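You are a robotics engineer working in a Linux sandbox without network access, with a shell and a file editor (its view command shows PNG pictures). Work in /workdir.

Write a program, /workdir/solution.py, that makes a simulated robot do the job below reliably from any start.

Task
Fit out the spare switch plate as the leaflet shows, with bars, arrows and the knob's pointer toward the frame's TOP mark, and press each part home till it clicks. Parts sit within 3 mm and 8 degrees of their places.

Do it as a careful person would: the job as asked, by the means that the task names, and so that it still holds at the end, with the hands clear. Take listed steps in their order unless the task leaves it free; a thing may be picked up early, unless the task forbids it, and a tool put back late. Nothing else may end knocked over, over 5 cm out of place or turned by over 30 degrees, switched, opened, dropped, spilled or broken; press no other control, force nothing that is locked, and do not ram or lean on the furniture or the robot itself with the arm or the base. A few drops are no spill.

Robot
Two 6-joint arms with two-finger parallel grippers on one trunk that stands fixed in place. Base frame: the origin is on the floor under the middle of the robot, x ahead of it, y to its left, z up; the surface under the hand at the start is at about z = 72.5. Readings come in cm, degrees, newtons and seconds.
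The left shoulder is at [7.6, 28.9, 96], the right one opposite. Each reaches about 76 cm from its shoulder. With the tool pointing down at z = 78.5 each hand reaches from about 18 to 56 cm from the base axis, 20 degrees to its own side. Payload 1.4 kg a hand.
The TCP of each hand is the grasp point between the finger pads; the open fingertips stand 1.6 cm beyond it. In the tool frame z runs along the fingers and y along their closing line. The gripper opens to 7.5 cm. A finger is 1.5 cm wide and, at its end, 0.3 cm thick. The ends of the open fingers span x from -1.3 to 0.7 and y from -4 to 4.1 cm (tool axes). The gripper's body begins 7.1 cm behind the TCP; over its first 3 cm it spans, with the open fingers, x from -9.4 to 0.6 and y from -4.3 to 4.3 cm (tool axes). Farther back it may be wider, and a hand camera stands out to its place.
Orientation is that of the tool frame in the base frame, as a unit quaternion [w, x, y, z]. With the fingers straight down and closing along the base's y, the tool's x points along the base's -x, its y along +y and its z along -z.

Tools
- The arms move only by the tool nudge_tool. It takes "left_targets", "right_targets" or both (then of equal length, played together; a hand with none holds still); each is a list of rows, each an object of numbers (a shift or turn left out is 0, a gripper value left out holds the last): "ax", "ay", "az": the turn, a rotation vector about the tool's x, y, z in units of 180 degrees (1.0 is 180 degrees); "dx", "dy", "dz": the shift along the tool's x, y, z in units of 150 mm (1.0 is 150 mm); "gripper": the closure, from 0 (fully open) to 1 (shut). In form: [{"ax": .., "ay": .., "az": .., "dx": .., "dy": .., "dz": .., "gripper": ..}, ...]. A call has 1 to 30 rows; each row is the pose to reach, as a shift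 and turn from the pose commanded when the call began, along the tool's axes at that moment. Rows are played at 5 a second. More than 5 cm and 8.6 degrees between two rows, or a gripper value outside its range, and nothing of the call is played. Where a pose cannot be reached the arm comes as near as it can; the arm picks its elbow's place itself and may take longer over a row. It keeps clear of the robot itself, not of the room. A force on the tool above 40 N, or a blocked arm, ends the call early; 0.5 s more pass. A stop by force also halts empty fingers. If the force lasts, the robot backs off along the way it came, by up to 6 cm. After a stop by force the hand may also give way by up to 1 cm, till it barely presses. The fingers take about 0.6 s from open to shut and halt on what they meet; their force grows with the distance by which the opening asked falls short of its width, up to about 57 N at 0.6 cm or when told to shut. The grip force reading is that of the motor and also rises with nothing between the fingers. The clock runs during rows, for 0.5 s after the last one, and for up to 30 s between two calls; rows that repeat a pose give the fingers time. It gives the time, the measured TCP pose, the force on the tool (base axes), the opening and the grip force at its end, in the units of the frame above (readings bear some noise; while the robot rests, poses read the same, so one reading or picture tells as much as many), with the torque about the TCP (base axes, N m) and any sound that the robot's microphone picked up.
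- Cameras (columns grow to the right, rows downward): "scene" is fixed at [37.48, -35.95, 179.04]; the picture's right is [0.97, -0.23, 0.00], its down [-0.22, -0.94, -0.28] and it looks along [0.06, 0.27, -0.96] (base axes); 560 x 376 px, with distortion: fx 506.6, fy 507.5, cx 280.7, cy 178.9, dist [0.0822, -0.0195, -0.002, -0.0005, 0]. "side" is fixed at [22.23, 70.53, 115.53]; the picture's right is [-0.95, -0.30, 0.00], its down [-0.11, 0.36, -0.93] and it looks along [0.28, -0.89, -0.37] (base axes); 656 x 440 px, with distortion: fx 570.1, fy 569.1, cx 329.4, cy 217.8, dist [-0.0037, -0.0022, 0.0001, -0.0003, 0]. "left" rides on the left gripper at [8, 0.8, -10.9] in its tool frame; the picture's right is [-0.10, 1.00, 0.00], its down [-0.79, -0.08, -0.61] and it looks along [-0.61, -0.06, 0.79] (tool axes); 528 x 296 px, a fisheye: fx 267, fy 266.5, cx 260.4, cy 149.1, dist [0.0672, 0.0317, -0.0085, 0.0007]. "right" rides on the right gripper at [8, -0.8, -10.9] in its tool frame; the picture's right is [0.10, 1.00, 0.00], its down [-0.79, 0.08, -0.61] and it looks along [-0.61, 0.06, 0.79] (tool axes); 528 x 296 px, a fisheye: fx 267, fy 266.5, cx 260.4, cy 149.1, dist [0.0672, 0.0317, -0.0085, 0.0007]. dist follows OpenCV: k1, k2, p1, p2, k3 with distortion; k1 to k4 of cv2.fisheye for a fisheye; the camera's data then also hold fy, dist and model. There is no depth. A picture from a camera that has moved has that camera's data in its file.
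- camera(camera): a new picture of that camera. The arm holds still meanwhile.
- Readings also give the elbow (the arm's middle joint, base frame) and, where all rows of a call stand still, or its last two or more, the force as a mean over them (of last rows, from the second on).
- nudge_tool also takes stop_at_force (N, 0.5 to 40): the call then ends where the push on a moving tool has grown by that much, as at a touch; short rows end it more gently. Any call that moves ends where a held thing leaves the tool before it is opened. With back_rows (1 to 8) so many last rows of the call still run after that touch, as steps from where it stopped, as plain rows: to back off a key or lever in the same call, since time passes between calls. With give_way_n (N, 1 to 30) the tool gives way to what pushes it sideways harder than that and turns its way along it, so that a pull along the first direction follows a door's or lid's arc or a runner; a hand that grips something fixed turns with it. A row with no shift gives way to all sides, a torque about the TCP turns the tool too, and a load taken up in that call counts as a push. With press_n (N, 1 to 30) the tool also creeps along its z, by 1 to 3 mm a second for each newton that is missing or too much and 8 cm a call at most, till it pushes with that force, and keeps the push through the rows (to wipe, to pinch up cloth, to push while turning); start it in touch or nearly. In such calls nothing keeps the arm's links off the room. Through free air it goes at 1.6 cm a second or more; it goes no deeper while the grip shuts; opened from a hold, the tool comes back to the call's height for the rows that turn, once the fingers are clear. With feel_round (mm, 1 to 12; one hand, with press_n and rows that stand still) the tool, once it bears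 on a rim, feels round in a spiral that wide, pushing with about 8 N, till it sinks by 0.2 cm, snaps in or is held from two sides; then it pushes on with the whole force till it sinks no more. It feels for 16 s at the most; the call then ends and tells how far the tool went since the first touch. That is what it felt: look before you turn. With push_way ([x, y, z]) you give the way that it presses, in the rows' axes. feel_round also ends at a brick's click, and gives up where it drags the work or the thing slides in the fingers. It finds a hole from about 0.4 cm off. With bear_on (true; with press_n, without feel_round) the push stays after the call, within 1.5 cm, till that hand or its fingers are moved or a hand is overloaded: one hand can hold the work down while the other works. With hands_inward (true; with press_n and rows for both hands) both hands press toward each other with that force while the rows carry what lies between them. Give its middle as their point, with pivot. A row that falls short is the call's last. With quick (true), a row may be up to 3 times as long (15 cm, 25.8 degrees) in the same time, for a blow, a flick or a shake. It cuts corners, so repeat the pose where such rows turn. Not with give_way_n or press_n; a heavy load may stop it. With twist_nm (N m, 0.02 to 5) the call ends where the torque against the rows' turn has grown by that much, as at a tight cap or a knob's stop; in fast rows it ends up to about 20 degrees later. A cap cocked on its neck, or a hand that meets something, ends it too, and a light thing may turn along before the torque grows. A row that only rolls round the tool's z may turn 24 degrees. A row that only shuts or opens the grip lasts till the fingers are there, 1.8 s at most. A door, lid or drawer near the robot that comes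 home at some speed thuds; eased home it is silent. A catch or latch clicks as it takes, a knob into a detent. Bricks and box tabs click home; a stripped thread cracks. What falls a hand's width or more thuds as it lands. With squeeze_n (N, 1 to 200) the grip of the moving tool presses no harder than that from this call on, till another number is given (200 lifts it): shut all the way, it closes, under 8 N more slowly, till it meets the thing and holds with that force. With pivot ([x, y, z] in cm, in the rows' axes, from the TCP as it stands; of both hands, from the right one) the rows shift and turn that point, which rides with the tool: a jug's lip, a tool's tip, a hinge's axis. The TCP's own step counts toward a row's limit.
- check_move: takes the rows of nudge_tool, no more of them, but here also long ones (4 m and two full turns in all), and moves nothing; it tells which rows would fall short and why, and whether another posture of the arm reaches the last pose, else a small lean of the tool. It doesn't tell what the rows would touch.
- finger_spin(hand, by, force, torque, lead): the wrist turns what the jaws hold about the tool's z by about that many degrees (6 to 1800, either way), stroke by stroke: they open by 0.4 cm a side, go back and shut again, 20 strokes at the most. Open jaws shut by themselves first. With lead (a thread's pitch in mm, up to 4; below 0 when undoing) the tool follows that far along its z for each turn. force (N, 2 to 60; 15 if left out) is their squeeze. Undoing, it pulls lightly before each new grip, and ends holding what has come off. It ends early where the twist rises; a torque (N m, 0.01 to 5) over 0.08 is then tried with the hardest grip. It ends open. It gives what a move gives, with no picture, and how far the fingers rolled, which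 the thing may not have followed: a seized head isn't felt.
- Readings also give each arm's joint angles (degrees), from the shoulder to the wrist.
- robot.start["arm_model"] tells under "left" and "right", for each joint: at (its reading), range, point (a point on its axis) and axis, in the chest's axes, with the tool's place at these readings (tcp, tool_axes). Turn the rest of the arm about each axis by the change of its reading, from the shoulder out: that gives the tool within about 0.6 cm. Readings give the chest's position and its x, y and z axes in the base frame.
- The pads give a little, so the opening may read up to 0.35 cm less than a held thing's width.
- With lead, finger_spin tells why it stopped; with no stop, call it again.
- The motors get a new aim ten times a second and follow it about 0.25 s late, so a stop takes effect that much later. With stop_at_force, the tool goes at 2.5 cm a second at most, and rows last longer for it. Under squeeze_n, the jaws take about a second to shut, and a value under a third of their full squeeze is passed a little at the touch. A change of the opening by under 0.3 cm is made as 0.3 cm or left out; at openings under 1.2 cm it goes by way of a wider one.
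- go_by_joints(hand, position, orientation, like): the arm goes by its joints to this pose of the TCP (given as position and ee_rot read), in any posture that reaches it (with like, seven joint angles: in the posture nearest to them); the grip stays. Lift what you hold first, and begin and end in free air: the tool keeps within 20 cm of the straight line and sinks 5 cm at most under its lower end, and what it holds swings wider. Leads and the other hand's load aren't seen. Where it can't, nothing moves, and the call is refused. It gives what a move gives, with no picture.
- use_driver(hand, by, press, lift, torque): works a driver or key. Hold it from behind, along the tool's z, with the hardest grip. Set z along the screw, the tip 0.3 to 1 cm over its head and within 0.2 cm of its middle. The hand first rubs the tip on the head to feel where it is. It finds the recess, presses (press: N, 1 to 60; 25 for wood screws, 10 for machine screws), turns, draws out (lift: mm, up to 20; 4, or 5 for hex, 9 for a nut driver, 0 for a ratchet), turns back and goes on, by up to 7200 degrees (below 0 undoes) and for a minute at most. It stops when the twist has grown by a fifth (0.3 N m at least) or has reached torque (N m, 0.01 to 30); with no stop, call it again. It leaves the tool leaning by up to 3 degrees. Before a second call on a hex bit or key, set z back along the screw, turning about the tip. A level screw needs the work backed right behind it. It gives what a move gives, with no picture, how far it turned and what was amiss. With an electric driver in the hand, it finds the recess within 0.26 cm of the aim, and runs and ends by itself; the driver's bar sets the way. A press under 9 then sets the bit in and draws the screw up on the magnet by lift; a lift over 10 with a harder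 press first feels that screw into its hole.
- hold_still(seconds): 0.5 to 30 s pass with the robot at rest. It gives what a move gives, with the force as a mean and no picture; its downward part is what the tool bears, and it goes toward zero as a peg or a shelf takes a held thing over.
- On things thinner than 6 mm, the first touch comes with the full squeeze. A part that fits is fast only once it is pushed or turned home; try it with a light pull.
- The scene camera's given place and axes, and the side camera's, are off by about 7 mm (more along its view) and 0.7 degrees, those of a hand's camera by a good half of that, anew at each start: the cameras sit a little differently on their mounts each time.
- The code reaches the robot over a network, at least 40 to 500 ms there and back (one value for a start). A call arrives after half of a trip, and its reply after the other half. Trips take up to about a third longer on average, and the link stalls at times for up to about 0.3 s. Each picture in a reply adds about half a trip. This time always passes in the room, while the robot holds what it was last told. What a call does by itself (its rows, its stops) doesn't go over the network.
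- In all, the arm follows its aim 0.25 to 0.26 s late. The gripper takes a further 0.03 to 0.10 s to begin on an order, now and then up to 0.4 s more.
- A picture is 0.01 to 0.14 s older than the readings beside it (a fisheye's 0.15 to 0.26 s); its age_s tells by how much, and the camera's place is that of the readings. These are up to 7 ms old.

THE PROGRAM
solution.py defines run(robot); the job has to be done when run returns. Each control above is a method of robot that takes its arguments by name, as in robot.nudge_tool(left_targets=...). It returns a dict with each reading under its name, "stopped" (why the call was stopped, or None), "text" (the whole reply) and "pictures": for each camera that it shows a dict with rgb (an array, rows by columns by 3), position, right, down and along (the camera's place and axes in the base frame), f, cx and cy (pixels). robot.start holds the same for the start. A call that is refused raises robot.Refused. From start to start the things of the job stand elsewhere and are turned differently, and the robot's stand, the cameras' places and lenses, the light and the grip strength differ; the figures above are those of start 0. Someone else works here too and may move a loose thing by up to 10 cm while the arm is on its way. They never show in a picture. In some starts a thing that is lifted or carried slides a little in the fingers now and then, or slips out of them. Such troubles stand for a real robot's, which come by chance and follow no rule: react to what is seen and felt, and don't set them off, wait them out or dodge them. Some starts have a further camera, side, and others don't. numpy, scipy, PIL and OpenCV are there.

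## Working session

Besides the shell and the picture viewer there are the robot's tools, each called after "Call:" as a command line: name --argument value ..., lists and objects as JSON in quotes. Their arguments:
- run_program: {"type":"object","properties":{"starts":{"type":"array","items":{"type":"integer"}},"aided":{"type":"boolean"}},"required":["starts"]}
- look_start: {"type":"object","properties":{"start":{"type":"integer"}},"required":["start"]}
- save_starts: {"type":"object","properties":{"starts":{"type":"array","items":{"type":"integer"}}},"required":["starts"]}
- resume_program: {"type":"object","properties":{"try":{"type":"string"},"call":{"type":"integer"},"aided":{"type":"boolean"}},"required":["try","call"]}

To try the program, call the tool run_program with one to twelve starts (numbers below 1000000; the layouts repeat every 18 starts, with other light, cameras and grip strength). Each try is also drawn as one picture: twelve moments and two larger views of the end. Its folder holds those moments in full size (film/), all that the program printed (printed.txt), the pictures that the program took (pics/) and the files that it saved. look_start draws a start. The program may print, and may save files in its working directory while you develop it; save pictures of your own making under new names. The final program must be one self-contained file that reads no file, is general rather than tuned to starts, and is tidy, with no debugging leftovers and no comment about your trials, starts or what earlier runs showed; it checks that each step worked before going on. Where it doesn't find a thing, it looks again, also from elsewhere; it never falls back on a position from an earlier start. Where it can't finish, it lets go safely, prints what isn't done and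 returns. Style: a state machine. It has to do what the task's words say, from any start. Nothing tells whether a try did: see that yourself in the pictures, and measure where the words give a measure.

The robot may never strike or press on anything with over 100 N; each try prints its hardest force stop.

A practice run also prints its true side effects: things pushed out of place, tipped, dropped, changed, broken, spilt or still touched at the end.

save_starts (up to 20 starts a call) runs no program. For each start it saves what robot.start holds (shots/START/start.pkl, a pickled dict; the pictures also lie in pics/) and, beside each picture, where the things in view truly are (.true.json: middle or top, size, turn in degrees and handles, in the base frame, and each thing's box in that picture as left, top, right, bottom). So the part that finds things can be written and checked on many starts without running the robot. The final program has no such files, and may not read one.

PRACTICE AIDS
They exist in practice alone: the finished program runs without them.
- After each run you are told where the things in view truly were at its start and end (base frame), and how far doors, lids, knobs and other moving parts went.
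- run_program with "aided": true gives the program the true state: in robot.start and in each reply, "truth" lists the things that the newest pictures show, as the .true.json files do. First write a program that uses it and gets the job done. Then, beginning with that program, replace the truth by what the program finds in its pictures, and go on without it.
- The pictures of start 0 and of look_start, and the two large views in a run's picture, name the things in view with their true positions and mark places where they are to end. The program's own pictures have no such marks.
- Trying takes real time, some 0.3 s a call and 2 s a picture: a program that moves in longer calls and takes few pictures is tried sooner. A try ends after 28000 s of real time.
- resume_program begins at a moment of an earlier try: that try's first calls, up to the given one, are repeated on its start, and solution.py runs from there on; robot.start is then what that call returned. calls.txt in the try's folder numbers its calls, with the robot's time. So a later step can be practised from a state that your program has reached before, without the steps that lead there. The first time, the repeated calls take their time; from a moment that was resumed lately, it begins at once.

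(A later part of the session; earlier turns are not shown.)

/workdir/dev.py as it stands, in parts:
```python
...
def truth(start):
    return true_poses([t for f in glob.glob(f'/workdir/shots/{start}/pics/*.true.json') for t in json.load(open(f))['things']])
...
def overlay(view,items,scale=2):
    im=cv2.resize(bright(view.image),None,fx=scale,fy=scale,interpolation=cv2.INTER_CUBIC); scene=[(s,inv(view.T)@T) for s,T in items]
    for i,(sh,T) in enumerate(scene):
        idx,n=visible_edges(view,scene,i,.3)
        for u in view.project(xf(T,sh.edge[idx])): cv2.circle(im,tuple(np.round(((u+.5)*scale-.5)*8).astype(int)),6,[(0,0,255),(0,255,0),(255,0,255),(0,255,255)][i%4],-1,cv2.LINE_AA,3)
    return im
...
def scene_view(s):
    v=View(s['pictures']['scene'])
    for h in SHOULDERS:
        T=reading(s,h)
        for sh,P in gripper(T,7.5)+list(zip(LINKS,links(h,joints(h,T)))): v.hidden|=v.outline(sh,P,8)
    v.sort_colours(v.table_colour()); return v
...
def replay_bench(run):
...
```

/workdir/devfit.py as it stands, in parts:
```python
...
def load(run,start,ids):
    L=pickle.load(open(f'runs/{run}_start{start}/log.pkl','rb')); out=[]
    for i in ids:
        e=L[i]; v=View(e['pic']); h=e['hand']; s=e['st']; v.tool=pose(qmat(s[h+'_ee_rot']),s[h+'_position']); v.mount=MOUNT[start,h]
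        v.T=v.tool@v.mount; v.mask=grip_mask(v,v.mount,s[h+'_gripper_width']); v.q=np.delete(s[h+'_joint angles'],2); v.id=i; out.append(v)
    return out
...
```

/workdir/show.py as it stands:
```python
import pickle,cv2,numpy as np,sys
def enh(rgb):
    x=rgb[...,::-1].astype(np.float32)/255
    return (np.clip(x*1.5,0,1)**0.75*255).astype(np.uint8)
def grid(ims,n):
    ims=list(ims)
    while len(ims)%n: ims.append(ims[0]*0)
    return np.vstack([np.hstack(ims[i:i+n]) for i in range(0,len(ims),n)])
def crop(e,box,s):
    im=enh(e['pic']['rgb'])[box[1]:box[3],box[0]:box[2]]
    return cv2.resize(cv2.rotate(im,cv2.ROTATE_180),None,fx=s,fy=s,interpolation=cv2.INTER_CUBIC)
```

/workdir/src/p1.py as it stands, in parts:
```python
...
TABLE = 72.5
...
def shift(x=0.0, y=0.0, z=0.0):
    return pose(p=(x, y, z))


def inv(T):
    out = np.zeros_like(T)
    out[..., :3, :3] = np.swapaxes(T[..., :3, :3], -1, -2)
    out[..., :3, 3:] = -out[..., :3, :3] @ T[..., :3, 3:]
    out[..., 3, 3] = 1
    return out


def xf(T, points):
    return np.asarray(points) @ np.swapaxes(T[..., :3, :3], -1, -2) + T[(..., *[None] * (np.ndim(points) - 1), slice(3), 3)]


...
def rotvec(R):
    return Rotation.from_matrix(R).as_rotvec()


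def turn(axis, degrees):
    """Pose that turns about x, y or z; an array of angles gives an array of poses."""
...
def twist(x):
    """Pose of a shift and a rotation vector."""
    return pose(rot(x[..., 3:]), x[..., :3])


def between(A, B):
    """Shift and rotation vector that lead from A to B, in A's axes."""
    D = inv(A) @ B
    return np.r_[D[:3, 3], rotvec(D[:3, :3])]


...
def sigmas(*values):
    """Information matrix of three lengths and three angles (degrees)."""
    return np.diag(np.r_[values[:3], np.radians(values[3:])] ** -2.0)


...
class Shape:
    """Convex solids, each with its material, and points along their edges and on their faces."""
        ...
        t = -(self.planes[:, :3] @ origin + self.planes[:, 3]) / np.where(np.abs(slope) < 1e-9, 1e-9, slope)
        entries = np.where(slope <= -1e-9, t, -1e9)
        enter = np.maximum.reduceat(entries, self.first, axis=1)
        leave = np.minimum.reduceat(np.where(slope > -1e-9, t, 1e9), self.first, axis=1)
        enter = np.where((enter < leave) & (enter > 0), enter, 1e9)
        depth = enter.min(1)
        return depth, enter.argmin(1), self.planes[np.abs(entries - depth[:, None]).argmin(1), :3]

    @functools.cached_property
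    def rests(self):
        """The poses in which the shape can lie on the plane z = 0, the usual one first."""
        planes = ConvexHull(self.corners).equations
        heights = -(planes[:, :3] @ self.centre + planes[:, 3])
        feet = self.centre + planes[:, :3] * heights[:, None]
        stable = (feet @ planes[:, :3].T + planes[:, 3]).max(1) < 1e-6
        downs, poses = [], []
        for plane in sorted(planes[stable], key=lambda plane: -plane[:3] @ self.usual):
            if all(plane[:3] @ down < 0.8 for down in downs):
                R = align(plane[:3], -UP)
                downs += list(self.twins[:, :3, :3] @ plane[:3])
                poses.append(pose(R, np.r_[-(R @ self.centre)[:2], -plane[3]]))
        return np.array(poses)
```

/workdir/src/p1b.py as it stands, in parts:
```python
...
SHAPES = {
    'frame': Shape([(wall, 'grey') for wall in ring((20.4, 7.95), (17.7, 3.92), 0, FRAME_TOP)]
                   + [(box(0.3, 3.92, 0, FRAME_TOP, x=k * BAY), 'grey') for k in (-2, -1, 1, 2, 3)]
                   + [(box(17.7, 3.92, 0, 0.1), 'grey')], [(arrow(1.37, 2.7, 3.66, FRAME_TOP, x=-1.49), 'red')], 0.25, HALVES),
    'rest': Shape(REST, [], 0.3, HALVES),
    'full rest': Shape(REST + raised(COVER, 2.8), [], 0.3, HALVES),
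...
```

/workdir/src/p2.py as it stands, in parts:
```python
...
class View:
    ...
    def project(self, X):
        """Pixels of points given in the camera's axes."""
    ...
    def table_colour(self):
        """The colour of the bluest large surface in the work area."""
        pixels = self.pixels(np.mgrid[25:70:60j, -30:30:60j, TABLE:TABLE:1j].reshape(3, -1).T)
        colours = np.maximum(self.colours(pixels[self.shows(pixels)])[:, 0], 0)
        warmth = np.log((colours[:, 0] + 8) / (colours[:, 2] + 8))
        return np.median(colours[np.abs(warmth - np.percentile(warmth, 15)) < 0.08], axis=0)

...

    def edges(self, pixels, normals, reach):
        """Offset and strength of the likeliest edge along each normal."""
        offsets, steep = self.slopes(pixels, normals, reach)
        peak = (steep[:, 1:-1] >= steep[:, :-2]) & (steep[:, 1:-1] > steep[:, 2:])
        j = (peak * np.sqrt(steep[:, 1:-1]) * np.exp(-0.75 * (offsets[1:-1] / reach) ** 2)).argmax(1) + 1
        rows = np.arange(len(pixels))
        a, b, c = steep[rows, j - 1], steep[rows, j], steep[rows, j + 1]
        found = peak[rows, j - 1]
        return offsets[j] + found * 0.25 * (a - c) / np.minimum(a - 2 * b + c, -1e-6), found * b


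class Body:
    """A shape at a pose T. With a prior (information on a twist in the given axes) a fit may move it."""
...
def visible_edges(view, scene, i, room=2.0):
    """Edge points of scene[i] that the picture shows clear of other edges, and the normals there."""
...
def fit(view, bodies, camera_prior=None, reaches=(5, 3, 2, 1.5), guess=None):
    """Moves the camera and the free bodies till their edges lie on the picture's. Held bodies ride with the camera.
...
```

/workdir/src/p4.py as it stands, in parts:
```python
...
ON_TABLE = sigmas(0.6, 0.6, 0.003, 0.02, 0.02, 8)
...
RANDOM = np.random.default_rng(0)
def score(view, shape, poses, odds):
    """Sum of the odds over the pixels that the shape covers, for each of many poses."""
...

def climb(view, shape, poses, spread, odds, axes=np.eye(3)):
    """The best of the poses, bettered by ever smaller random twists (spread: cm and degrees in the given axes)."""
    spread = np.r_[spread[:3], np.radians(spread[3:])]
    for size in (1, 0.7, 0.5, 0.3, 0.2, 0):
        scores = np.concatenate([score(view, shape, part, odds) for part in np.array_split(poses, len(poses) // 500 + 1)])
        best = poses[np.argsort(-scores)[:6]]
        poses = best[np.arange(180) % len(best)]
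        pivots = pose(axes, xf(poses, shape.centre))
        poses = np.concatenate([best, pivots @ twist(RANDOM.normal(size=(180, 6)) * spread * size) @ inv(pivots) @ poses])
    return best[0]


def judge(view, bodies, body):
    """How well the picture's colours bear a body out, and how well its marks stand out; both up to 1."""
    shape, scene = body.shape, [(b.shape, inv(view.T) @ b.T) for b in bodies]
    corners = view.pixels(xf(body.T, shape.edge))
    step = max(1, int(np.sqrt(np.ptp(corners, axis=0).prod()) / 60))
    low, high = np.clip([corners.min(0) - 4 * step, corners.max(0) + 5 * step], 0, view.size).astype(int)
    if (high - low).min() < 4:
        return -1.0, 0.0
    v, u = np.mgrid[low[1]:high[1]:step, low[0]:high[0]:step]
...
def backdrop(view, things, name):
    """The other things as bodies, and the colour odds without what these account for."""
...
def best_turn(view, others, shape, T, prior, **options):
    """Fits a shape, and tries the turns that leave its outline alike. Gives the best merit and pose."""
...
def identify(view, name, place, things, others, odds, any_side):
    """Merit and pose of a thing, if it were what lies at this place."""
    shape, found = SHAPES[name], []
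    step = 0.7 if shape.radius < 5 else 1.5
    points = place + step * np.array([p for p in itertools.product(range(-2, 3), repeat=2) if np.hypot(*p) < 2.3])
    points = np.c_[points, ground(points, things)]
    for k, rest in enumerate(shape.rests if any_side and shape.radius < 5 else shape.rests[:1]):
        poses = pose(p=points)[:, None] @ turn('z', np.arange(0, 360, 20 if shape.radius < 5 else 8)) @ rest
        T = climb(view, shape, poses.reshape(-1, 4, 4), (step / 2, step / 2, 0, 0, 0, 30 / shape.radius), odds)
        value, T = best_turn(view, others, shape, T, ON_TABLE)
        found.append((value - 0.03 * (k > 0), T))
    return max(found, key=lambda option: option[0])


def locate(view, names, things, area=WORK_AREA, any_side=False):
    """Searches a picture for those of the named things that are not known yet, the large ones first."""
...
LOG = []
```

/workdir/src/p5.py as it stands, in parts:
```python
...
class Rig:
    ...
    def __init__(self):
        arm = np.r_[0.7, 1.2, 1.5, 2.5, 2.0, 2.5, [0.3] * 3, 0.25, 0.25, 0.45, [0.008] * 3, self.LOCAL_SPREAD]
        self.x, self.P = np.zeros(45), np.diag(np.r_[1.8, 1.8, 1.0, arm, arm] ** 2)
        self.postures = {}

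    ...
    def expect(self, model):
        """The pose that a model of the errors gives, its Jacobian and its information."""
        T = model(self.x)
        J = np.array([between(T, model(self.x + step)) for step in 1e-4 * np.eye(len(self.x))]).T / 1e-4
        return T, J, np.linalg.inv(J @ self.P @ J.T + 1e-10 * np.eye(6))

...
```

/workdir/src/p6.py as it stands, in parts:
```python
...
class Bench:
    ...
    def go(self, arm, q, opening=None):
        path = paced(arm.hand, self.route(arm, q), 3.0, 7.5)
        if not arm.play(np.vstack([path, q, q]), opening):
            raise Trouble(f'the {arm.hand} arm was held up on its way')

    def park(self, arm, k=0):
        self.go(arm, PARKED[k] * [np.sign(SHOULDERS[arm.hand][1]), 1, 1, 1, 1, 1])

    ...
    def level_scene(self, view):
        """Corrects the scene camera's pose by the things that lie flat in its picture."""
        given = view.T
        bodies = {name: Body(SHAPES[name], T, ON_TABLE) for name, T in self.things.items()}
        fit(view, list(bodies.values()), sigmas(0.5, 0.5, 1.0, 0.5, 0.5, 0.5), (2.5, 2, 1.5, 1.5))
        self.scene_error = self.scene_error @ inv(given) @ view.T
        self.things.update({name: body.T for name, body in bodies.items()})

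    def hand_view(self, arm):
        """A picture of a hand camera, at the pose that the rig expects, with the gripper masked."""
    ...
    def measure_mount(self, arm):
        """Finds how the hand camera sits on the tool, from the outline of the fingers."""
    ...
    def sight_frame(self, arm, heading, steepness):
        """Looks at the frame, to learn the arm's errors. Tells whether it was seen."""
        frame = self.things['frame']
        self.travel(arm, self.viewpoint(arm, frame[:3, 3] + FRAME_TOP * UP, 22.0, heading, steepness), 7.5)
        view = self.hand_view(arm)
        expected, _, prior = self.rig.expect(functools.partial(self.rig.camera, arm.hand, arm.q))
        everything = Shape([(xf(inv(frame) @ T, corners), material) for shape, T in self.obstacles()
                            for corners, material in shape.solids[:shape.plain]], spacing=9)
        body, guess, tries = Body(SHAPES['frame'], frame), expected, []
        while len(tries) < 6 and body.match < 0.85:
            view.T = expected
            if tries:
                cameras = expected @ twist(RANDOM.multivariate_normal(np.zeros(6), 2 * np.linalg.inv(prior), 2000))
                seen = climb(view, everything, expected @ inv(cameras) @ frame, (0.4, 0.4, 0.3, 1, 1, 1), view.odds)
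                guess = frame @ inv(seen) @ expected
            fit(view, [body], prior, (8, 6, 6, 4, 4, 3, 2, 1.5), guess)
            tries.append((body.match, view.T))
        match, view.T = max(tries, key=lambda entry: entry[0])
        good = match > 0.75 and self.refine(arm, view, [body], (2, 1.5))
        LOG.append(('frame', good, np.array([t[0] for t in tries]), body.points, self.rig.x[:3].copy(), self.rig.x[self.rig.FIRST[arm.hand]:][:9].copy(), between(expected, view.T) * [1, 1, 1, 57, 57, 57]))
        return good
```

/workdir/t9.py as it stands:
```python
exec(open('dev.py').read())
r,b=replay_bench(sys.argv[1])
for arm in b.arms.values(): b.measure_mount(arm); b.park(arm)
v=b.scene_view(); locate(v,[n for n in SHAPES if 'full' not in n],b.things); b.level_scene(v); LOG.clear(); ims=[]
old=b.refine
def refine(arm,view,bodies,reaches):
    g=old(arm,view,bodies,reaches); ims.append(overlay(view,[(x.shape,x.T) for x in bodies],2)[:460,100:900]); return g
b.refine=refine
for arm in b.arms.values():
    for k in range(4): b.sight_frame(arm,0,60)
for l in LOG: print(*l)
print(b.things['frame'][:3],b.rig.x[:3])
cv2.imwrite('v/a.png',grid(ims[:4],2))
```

View /workdir/start0/pics/000_scene.png

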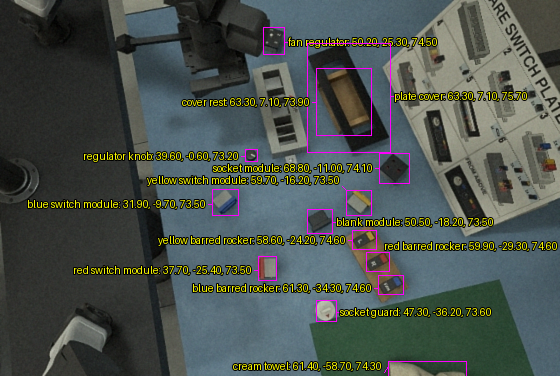

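```bash
cd /workdir; rm -f labels.pkl; time python3 t9.py 008; cat runs/008_start0/printed.txt | tail -30; ls runs/008_start0 runs/008_start0/pics | head -60
```

```text
frame True [0.66 0.63 0.66 0.66 0.62 0.94] 580 [0.28 1.3  0.26] [ 0.13  0.46  0.51  0.47  0.22  0.42  0.01  0.04 -0.03] [ 1.71 -0.64 -0.12  1.43  0.24  0.23]
frame True [0.92] 613 [0.28 1.32 0.26] [ 0.13  0.47  0.55  0.43  0.29  0.26  0.01  0.04 -0.03] [-0.05 -0.05 -0.01  0.14  0.19 -0.21]
frame True [0.87] 509 [ 0.37  1.61 -0.05] [-0.02  0.21  0.97  0.34  0.24 -0.08  0.01  0.04 -0.04] [-0.06 -0.01 -0.1   0.16 -0.07  0.26]
frame True [0.9] 537 [ 0.36  2.02 -0.36] [-0.19  0.21  0.36  0.91  0.23 -0.54  0.01  0.06 -0.35] [ 0.18 -0.1   0.17 -0.06 -0.05 -0.03]
frame False [0.3  0.44 0.44 0.54 0.4  0.38] 519 [ 0.36  2.02 -0.36] [0. 0. 0. 0. 0. 0. 0. 0. 0.] [-1.79 -1.58 -0.52 -1.26  1.69 -1.85]
frame True [0.33 0.94] 634 [-0.49  2.06 -1.11] [ 1.12  0.25  0.52 -2.46 -1.25 -2.18 -0.41 -0.05 -0.13] [ 0.89 -0.41  0.52 -0.41  0.12 -3.43]
frame True [0.81 0.81 0.71 0.71 0.71 0.81] 495 [-0.62  2.65 -1.68] [ 0.55  0.43  0.09 -1.9  -0.81 -3.11 -0.38  0.16 -0.19] [ 0.1   0.23  0.3   0.69 -0.41 -0.13]
frame True [0.89] 597 [-0.71  2.79 -1.84] [ 0.51  0.19  0.57 -2.33 -0.84 -3.51 -0.39  0.18 -0.2 ] [ 0.01 -0.07  0.02 -0.2   0.16 -0.46]
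[[ 0.    1.   -0.   47.65]
 [-1.    0.   -0.    9.35]
 [-0.    0.    1.   72.5 ]] [-0.71  2.79 -1.84]
[('full rest', np.float64(0.92)), ('frame', np.float64(0.83)), ('full board', np.float64(0.84)), ('guard', np.float64(0.91)), ('blue switch', np.float64(0.86)), ('blue rocker', np.float64(0.8)), ('yellow switch', np.float64(0.77)), ('yellow rocker', np.float64(0.71)), ('red switch', np.float64(0.9)), ('red rocker', np.float64(0.73)), ('socket', np.float64(0.87)), ('regulator', np.float64(0.99)), ('blank', np.float64(0.7)), ('knob', np.float64(0.95))]
mount 0.94 [-0.18 -0.14 -0.07 -0.18 -0.26 -0.03]
mount 0.88 [-0.22 -0.2  -0.05 -0.25 -0.12 -0.06]
mount 0.92 [-0.22 -0.19 -0.07 -0.3  -0.14 -0.05]
mount 0.98 [-0.33  0.03  0.08  0.13 -0.16  0.23]
mount 0.93 [-0.34 -0.03  0.1   0.1  -0.09  0.18]
mount 0.95 [-0.35 -0.01  0.11  0.08 -0.08  0.2 ]
frame True 0.53 583 [0.12 0.05 0.31 1.54 0.3  0.5 ]
frame True 0.92 613 [0.13 0.28 0.32 1.07 0.9  0.32]
frame True 0.86 568 [ 0.49  0.94 -0.71  1.18  0.9   1.6 ]
frame True 0.62 537 [-0.38  0.14  0.21  0.75  0.62 -1.2 ]
frame True 0.46 549 [ 1.19 -0.1   0.38 -1.07 -1.71 -1.56]
frame True 0.95 629 [ 0.29  1.57 -2.25 -1.18 -0.59 -4.8 ]
frame True 0.72 478 [ 0.34  1.75 -2.38 -1.32 -0.81 -4.23]
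frame True 0.78 599 [ 0.2   1.77 -2.45 -1.47 -0.77 -4.88]
[-1.49  3.86 -3.25  1.04  0.41 -0.1   0.68  0.66 -2.    0.57 -0.17 -0.24 -0.18 -0.15 -0.06 -0.   -0.   -0.    0.14  0.12  0.27 -0.52 -0.19  0.23  0.2   1.77 -2.45 -1.47 -0.77 -4.88 -0.49  0.21 -0.11
 -0.3  -0.04  0.09 -0.   -0.    0.    0.03 -0.06  0.14 -0.02 -0.07 -0.16]
runs/008_start0:
calls.txt
film
film.png
pics
printed.txt
rec.pkl
solution.py
views.pkl

runs/008_start0/pics:
000_left.json
000_left.png
000_right.json
000_right.png
000_scene.json
000_scene.png
000_side.json
000_side.png
002_left.json
002_left.png
004_left.json
004_left.png
006_left.json
006_left.png
010_right.json
010_right.png
012_right.json
012_right.png
014_right.json
014_right.png
017_scene.json
017_scene.png
020_left.json
020_left.png
022_left.json
022_left.png
025_left.json
025_left.png
027_left.json
027_left.png
032_right.json
032_right.png
034_right.json
034_right.png
037_right.json
037_right.png
039_right.json
039_right.png
043_left.json
043_left.png
046_left.json
046_left.png
048_left.json
048_left.png
052_right.json
052_right.png
055_right.json
055_right.png
057_right.json
real	0m14.147s
user	0m17.094s
sys	0m0.144s
```

```bash
cd /workdir; python3 - <<'E'
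import re
s=open('src/p2.py').read()
s=s.replace('''    def edges(self, pixels, normals, reach):''','''    @functools.cached_property
    def ridges(self):
        """For eight directions, how clearly each pixel lies on an edge that faces that way."""
        smooth = cv2.GaussianBlur(self.image, (0, 0), 0.9)
        du, dv = [cv2.Sobel(smooth, -1, *order, scale=0.125) for order in ((1, 0), (0, 1))]
        steep = np.array([np.linalg.norm(np.cos(a) * du + np.sin(a) * dv, axis=2) for a in np.arange(8) * np.pi / 8])
        clear = np.maximum(steep - 2 * np.roll(steep, 4, axis=0) - 1, 0) / (cv2.dilate(steep.max(0), np.ones((3, 3))) + 4)
        return np.array([cv2.GaussianBlur(layer, (0, 0), 1.0) for layer in clear]) * (self.hidden == 0)

    def edges(self, pixels, normals, reach):''')
open('src/p2.py','w').write(s)
s=open('src/p4.py').read()
a=s.index('def climb('); b=s.index('def judge(')
s=s[:a]+'''def jog(poses, pivot, information, size, count):
    """So many copies of the poses, each moved by a random twist about a pivot."""
    twists = RANDOM.normal(size=(count, 6)) @ np.linalg.cholesky(np.linalg.inv(information)).T
    return pivot @ twist(size * twists) @ inv(pivot) @ poses[np.arange(count) % len(poses)]


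def climb(rate, poses, pivot, information, kept=6):
    """The best rated of the poses, bettered by ever smaller random twists."""
    for size in (1, 0.7, 0.5, 0.3, 0.2, 0):
        rates = np.concatenate([rate(part) for part in np.array_split(poses, len(poses) // 500 + 1)])
        best = poses[np.argsort(-rates)[:kept]]
        poses = np.concatenate([best, jog(best, pivot, information, size, 30 * kept)])
    return best[0]


def seek(view, others, body, pivot, information):
    """The pose, among those that the information leaves likely, in which a body's edges best meet the picture's."""
    index, normals = visible_edges(view, [(b.shape, inv(view.T) @ b.T) for b in [body] + others], 0, 1.0)
    if len(index) < 10:
        return body.T
    some = slice(None, None, len(index) // 200 + 1)
    points, facing = body.shape.edge[index[some]], (np.arctan2(*normals[some].T[::-1]) * 8 / np.pi).round().astype(int) % 8

    def rate(poses):
        u, v = np.moveaxis(np.clip(view.project(xf(inv(view.T) @ poses, points)) + 0.5, 0, view.size - 1).astype(int), -1, 0)
        return view.ridges[facing, v, u].mean(1)

    return climb(rate, np.concatenate([body.T[None], jog(body.T[None], pivot, information, 1.3, 4000)]), pivot, 16 * information, 24)


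'''+s[b:]
s=s.replace('''        T = climb(view, shape, poses.reshape(-1, 4, 4), (step / 2, step / 2, 0, 0, 0, 30 / shape.radius), odds)
''','''        T = climb(lambda options: score(view, shape, options, odds), poses.reshape(-1, 4, 4), shift(*place, TABLE),
                  sigmas(step / 2, step / 2, 1e-4, 1e-3, 1e-3, 30 / shape.radius))
''')
open('src/p4.py','w').write(s)
s=open('src/p6.py').read()
a=s.index("        everything = Shape("); b=s.index("        match, view.T = max(tries")
s=s[:a]+'''        body, tries = Body(SHAPES['frame'], frame), []
        while len(tries) < 4 and body.match < 0.8:
            view.T = expected
            seen = seek(view, [], body, expected, prior)
            fit(view, [body], prior, (4, 3, 2, 1.5), frame @ inv(seen) @ expected)
            tries.append((body.match, view.T))
'''+s[b:]
open('src/p6.py','w').write(s)
E
time python3 t9.py 008
```

```text
frame True [0.94] 580 [0.28 1.3  0.26] [ 0.13  0.46  0.51  0.47  0.23  0.42  0.01  0.04 -0.03] [ 1.7  -0.64 -0.12  1.42  0.25  0.22]
frame True [0.92] 613 [0.28 1.31 0.26] [ 0.13  0.47  0.55  0.43  0.3   0.26  0.01  0.04 -0.03] [-0.05 -0.05 -0.01  0.14  0.19 -0.21]
frame True [0.87] 509 [ 0.37  1.61 -0.05] [-0.02  0.21  0.96  0.34  0.24 -0.08  0.01  0.04 -0.04] [-0.06 -0.01 -0.1   0.16 -0.07  0.26]
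frame True [0.9] 537 [ 0.36  2.02 -0.36] [-0.18  0.21  0.36  0.91  0.24 -0.54  0.01  0.06 -0.35] [ 0.18 -0.1   0.17 -0.06 -0.05 -0.03]
frame True [0.79 0.79 0.79 0.79] 544 [-0.05  1.97 -0.61] [ 0.8   0.05  0.51 -1.12 -0.43 -1.79 -0.23 -0.04 -0.06] [ 0.16 -0.87 -0.3  -0.7   1.33 -1.88]
frame True [0.93] 634 [-0.46  2.44 -1.38] [ 0.65  0.59 -0.42 -1.16 -0.59 -2.85 -0.34  0.07 -0.11] [ 0.23 -0.15  0.13 -0.05 -0.4  -0.65]
frame True [0.81] 495 [-0.45  2.43 -1.38] [ 0.61  0.59 -0.32 -1.31 -0.62 -2.79 -0.33  0.08 -0.14] [ 0.06 -0.1   0.21 -0.12 -0.09  0.2 ]
frame True [0.88] 593 [-0.58  2.61 -1.61] [ 0.54  0.54 -0.22 -1.56 -0.63 -3.23 -0.36  0.11 -0.16] [ 0.03 -0.09  0.07 -0.21  0.09 -0.38]
[[ 0.    1.   -0.   47.65]
 [-1.    0.   -0.    9.35]
 [-0.    0.    1.   72.5 ]] [-0.58  2.61 -1.61]
real	0m9.331s
user	0m11.642s
sys	0m0.430s
```

```bash
cd /workdir; cat > t10.py <<'E'
exec(open('dev.py').read())
r,b=replay_bench('008')
for arm in b.arms.values(): b.measure_mount(arm); b.park(arm)
v=b.scene_view(); locate(v,[n for n in SHAPES if 'full' not in n],b.things); b.level_scene(v); LOG.clear(); ims=[]
for arm in b.arms.values():
    for k in range(4): b.sight_frame(arm,0,60)
print(np.sqrt(np.diag(b.rig.P))[:9], np.sqrt(np.diag(b.rig.P))[24:30])
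_,_,_,_,views=pickle.load(open('runs/008_start0/views.pkl','rb'))
G=truth(0); stand=shift(*b.rig.x[:2])@turn('z',b.rig.x[2])
print('frame in base',(inv(stand)@b.things['frame'])[:3,3],np.degrees(rotvec((inv(stand)@b.things['frame'])[:3,:3])))
for n,h,*_ in views:
    arm=b.arms[h]; b.go(); view=b.hand_view(arm); t=time.time()
    others,odds=backdrop(view,b.things,n)
    c=xf(b.things[n],SHAPES[n].centre)
    if n=='cover' or 'rocker' in n:
        val,T=best_turn(view,others,SHAPES[n],seek(view,others,Body(SHAPES[n],b.things[n]),shift(*c),ON_TABLE/3),ON_TABLE); alt=''
    else:
        val,T=identify(view,n,c[:2],b.things,others,odds,True)
        alt=[(m,round(identify(view,m,c[:2],b.things,others,odds,True)[0],2)) for m in ('socket','regulator','blank','knob') if m!=n] if n in ('socket','regulator','blank','knob') else ''
    cc=SHAPES[n].centre
    print(n,h,round(val,2),'scene err',xf(b.things[n],cc)-xf(T,cc),'vs truth',xf(inv(stand)@T,cc)-xf(G[n],cc),np.degrees(rotvec((inv(stand)@T@inv(G[n]))[:3,:3])),alt,round(time.time()-t,1))
    ims.append(cv2.resize(overlay(view,[(SHAPES[n],T)],2)[:460,230:830],None,fx=.7,fy=.7,interpolation=cv2.INTER_AREA))
cv2.imwrite('v/a.png',grid(ims,4))
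E
python3 t10.py
```

```text
[0.26 0.36 0.44 0.4  0.45 0.56 0.41 0.17 0.46] [0.37 0.6  1.06 0.68 0.17 0.46]
frame in base [48.02  8.09 72.5 ] [  0.01   0.01 -88.29]
regulator left 0.51 scene err [ 0.04 -0.21  0.  ] vs truth [-0.58  0.3   0.02] [-0.   -0.    1.53] [('socket', np.float64(0.31)), ('blank', np.float64(0.31)), ('knob', np.float64(0.23))] 2.1
cover left 0.37 scene err [ 0.26 -0.09 -0.  ] vs truth [-0.29  0.67 -0.02] [-0.06  0.07  1.93]  0.3
knob left 0.61 scene err [ 0.36 -0.31 -0.  ] vs truth [-0.15  0.15  0.05] [-0.    0.    0.32] [('socket', np.float64(-0.03)), ('regulator', np.float64(0.05)), ('blank', np.float64(0.11))] 3.7
blue switch right -0.28 scene err [ 0.35 -0.93 -0.76] vs truth [0.12 0.57 0.8 ] [  74.58  -98.02 -113.35]  0.2
socket right 0.2 scene err [2.07 1.46 0.  ] vs truth [-1.53 -0.76  0.  ] [ 0.  -0.  65.8] [('regulator', np.float64(0.34)), ('blank', np.float64(0.22)), ('knob', np.float64(0.12))] 2.1
yellow switch right 0.45 scene err [1.02 0.43 0.  ] vs truth [-0.37 -0.04  0.04] [-144.81 -105.76  -13.55]  0.2
blank right 0.33 scene err [ 0.14 -0.06 -0.  ] vs truth [0.59 0.39 0.03] [-164.11  -49.31    0.16] [('socket', np.float64(-0.02)), ('regulator', np.float64(-0.04)), ('knob', np.float64(0.21))] 3.5
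yellow rocker right 0.38 scene err [0.45 0.6  0.  ] vs truth [ 0.44 -0.17 -0.02] [0.07 0.02 1.61]  0.2
red switch right 0.41 scene err [ 0.67 -0.15 -0.  ] vs truth [ 0.27 -0.08  0.04] [-174.99   39.44   13.56]  0.2
red rocker right 0.6 scene err [ 0.68  0.62 -0.  ] vs truth [ 0.45 -0.1  -0.02] [-0.07 -0.06  1.96]  0.2
blue rocker right 0.37 scene err [ 1.32  0.59 -0.01] vs truth [-0.11 -0.04 -0.01] [-0.04 -0.02  4.62]  0.2
guard right 0.72 scene err [ 1.4   0.22 -0.  ] vs truth [-0.12 -0.09 -0.05] [-0.   -0.    6.37]  0.5
```

View /workdir/v/a.png

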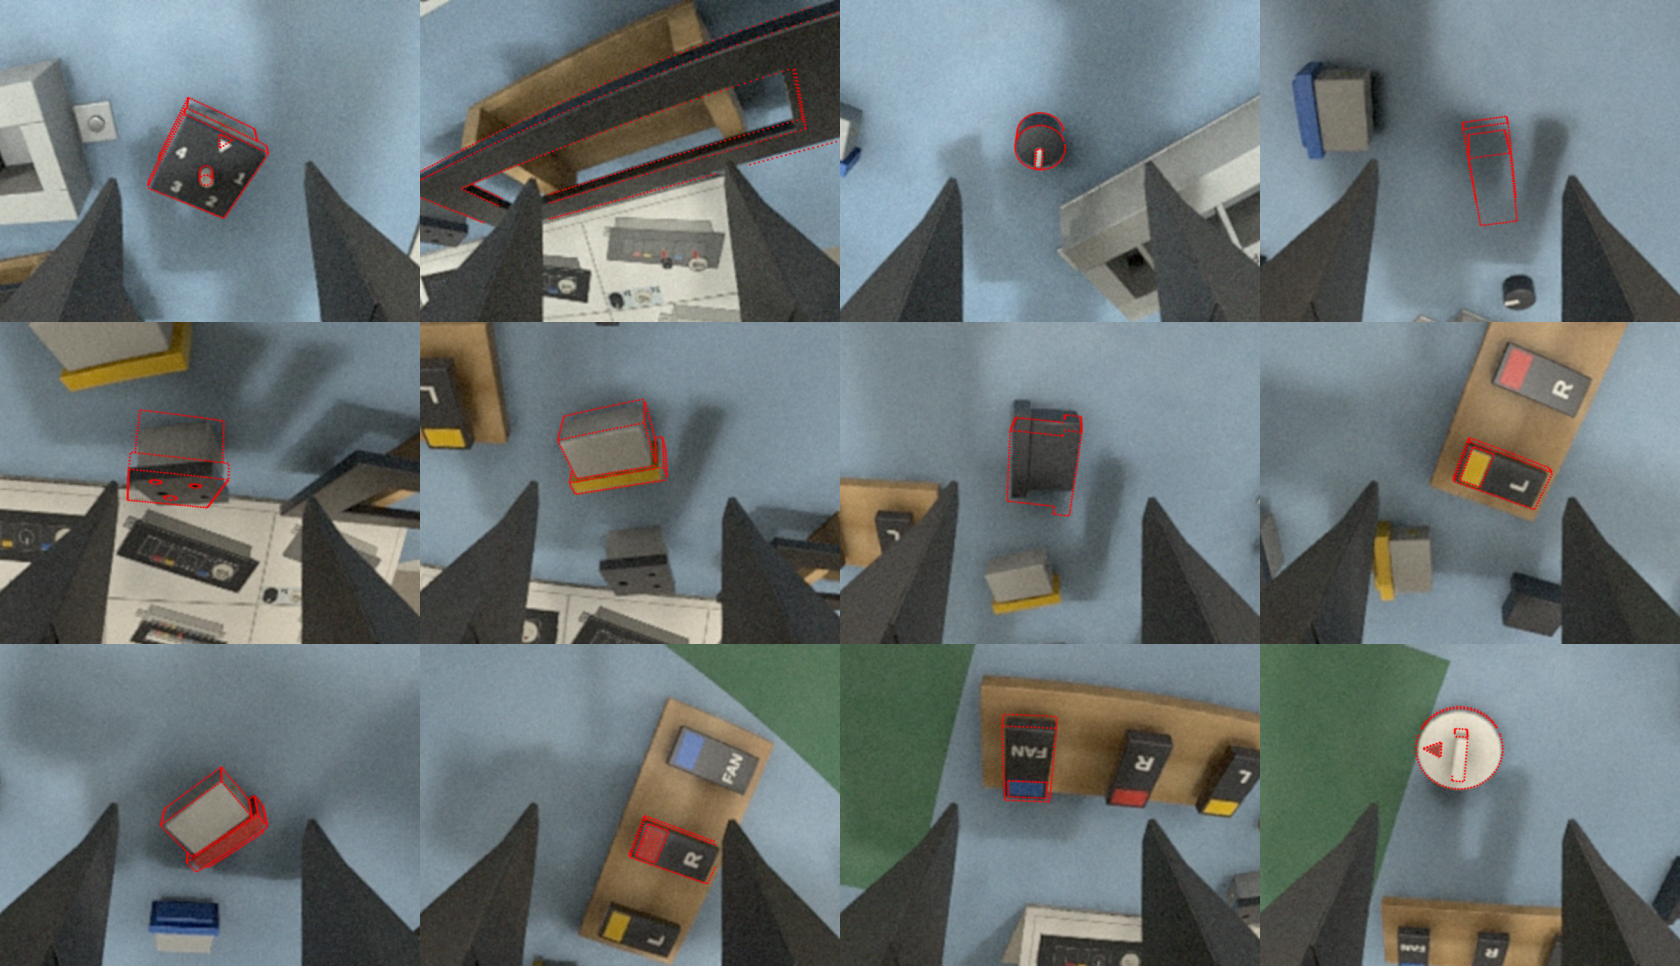

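```bash
cd /workdir; sed -i 's/np.r_\[1.8, 1.8, 1.0, arm, arm\]/np.r_[1.8, 1.8, 0.5, arm, arm]/' src/p5.py; cat > t11.py <<'E'
exec(open('dev.py').read())
r,b=replay_bench('008')
for arm in b.arms.values(): b.measure_mount(arm); b.park(arm)
v=b.scene_view(); locate(v,[n for n in SHAPES if 'full' not in n],b.things); b.level_scene(v); LOG.clear(); ims=[]
for arm in b.arms.values():
    for k in range(4): b.sight_frame(arm,0,60)
print(b.table_colours, b.rig.x[:3])
_,_,_,_,views=pickle.load(open('runs/008_start0/views.pkl','rb'))
G=truth(0); stand=shift(*b.rig.x[:2])@turn('z',b.rig.x[2])
PAL=np.array([[200,160,120],[60,140,60],[40,110,170],[30,30,30],[120,0,120],[150,150,150],[255,255,255],[255,0,0],[0,0,255],[0,220,255]],np.uint8)
for n,h,*_ in views:
    arm=b.arms[h]; b.go(); view=b.hand_view(arm); t=time.time()
    others,odds=backdrop(view,b.things,n); T=stand@G[n]; c=xf(T,SHAPES[n].centre)
    _,_,prior=b.rig.expect(functools.partial(b.rig.camera,h,arm.q)); T0=view.T
    body=Body(SHAPES[n],seek(view,others,Body(SHAPES[n],T),shift(*c),ON_TABLE/2),ON_TABLE)
    fit(view,others+[body],None,(4,2.5,1.5)); m0=body.match
    fit(view,others+[body],prior/4,(4,2.5,1.5))
    print(n,h,'table',view.table_colour(),round(m0,2),round(body.match,2),body.points,np.array(judge(view,others+[body],body)),between(T0,view.T)*[1,1,1,57,57,57])
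    lab=PAL[view.odds.argmax(0)]*(view.odds.max(0)>0)[...,None]+np.uint8([255,0,255])*(view.odds.max(0)<=0)[...,None]
    ims.append(overlay(view,[(SHAPES[n],body.T)],2)[60:360,370:670]); ims.append(cv2.resize(lab.astype(np.uint8),None,fx=2,fy=2,interpolation=0)[60:360,370:670])
cv2.imwrite('v/a.png',grid(ims,6))
E
python3 t11.py
```

```text
{'scene': array([ 87.32, 108.87, 120.35], dtype=float32), 'left': array([ 94.42, 118.11, 134.31], dtype=float32), 'right': array([ 77.66,  92.89, 102.44], dtype=float32)} [-0.49  2.29 -1.  ]
regulator left table [ 79.62  99.25 111.72] 0.53 0.61 198 [0.64 0.68] [ 0.01 -0.1   0.08  0.41  0.24  0.17]
cover left table [ 80.4  100.97 113.99] 0.46 0.94 534 [0.47 0.5 ] [ 0.1   0.41 -0.3   0.42 -0.01  0.45]
knob left table [ 81.18 102.17 116.63] 0.66 0.87 111 [0.65 0.98] [-0.01  0.43 -0.42 -0.62 -0.14 -0.07]
blue switch right table [ 83.18  99.59 109.88] 0.21 0.22 225 [-0.63  0.5 ] [-0.   -0.03 -0.02  0.05 -0.01  0.01]
socket right table [60.96 73.69 80.23] 0.39 0.42 294 [0.49 0.7 ] [ 0.05 -0.01  0.13 -0.57 -0.06  0.4 ]
yellow switch right table [67.34 80.19 88.22] 0.68 0.67 183 [0.53 0.5 ] [-0.07  0.19 -0.24 -0.4  -0.2  -0.28]
blank right table [71.96 85.68 94.16] 0.63 0.9 125 [0.75 0.5 ] [-0.    0.33 -0.48 -0.78 -0.02  0.02]
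yellow rocker right table [66.28 77.98 83.3 ] 0.59 0.84 160 [0.59 1.  ] [-0.02  0.46 -1.04  0.74 -1.12 -0.49]
red switch right table [69.29 82.95 91.57] 0.46 0.76 195 [0.67 0.5 ] [-0.22  0.22 -0.74  0.26 -0.19 -0.09]
red rocker right table [56.65 66.23 69.78] 0.74 0.98 96 [0.6 1. ] [ 0.01  0.26 -0.87  0.71 -0.43 -0.13]
blue rocker right table [68.42 81.61 88.84] 0.61 0.96 159 [0.56 1.  ] [-0.07  0.32 -0.68 -0.87 -0.39 -0.51]
guard right table [ 79.05  94.16 103.35] 0.64 0.91 116 [0.95 0.99] [-0.02  0.32 -0.56 -0.31 -0.57 -0.38]
```

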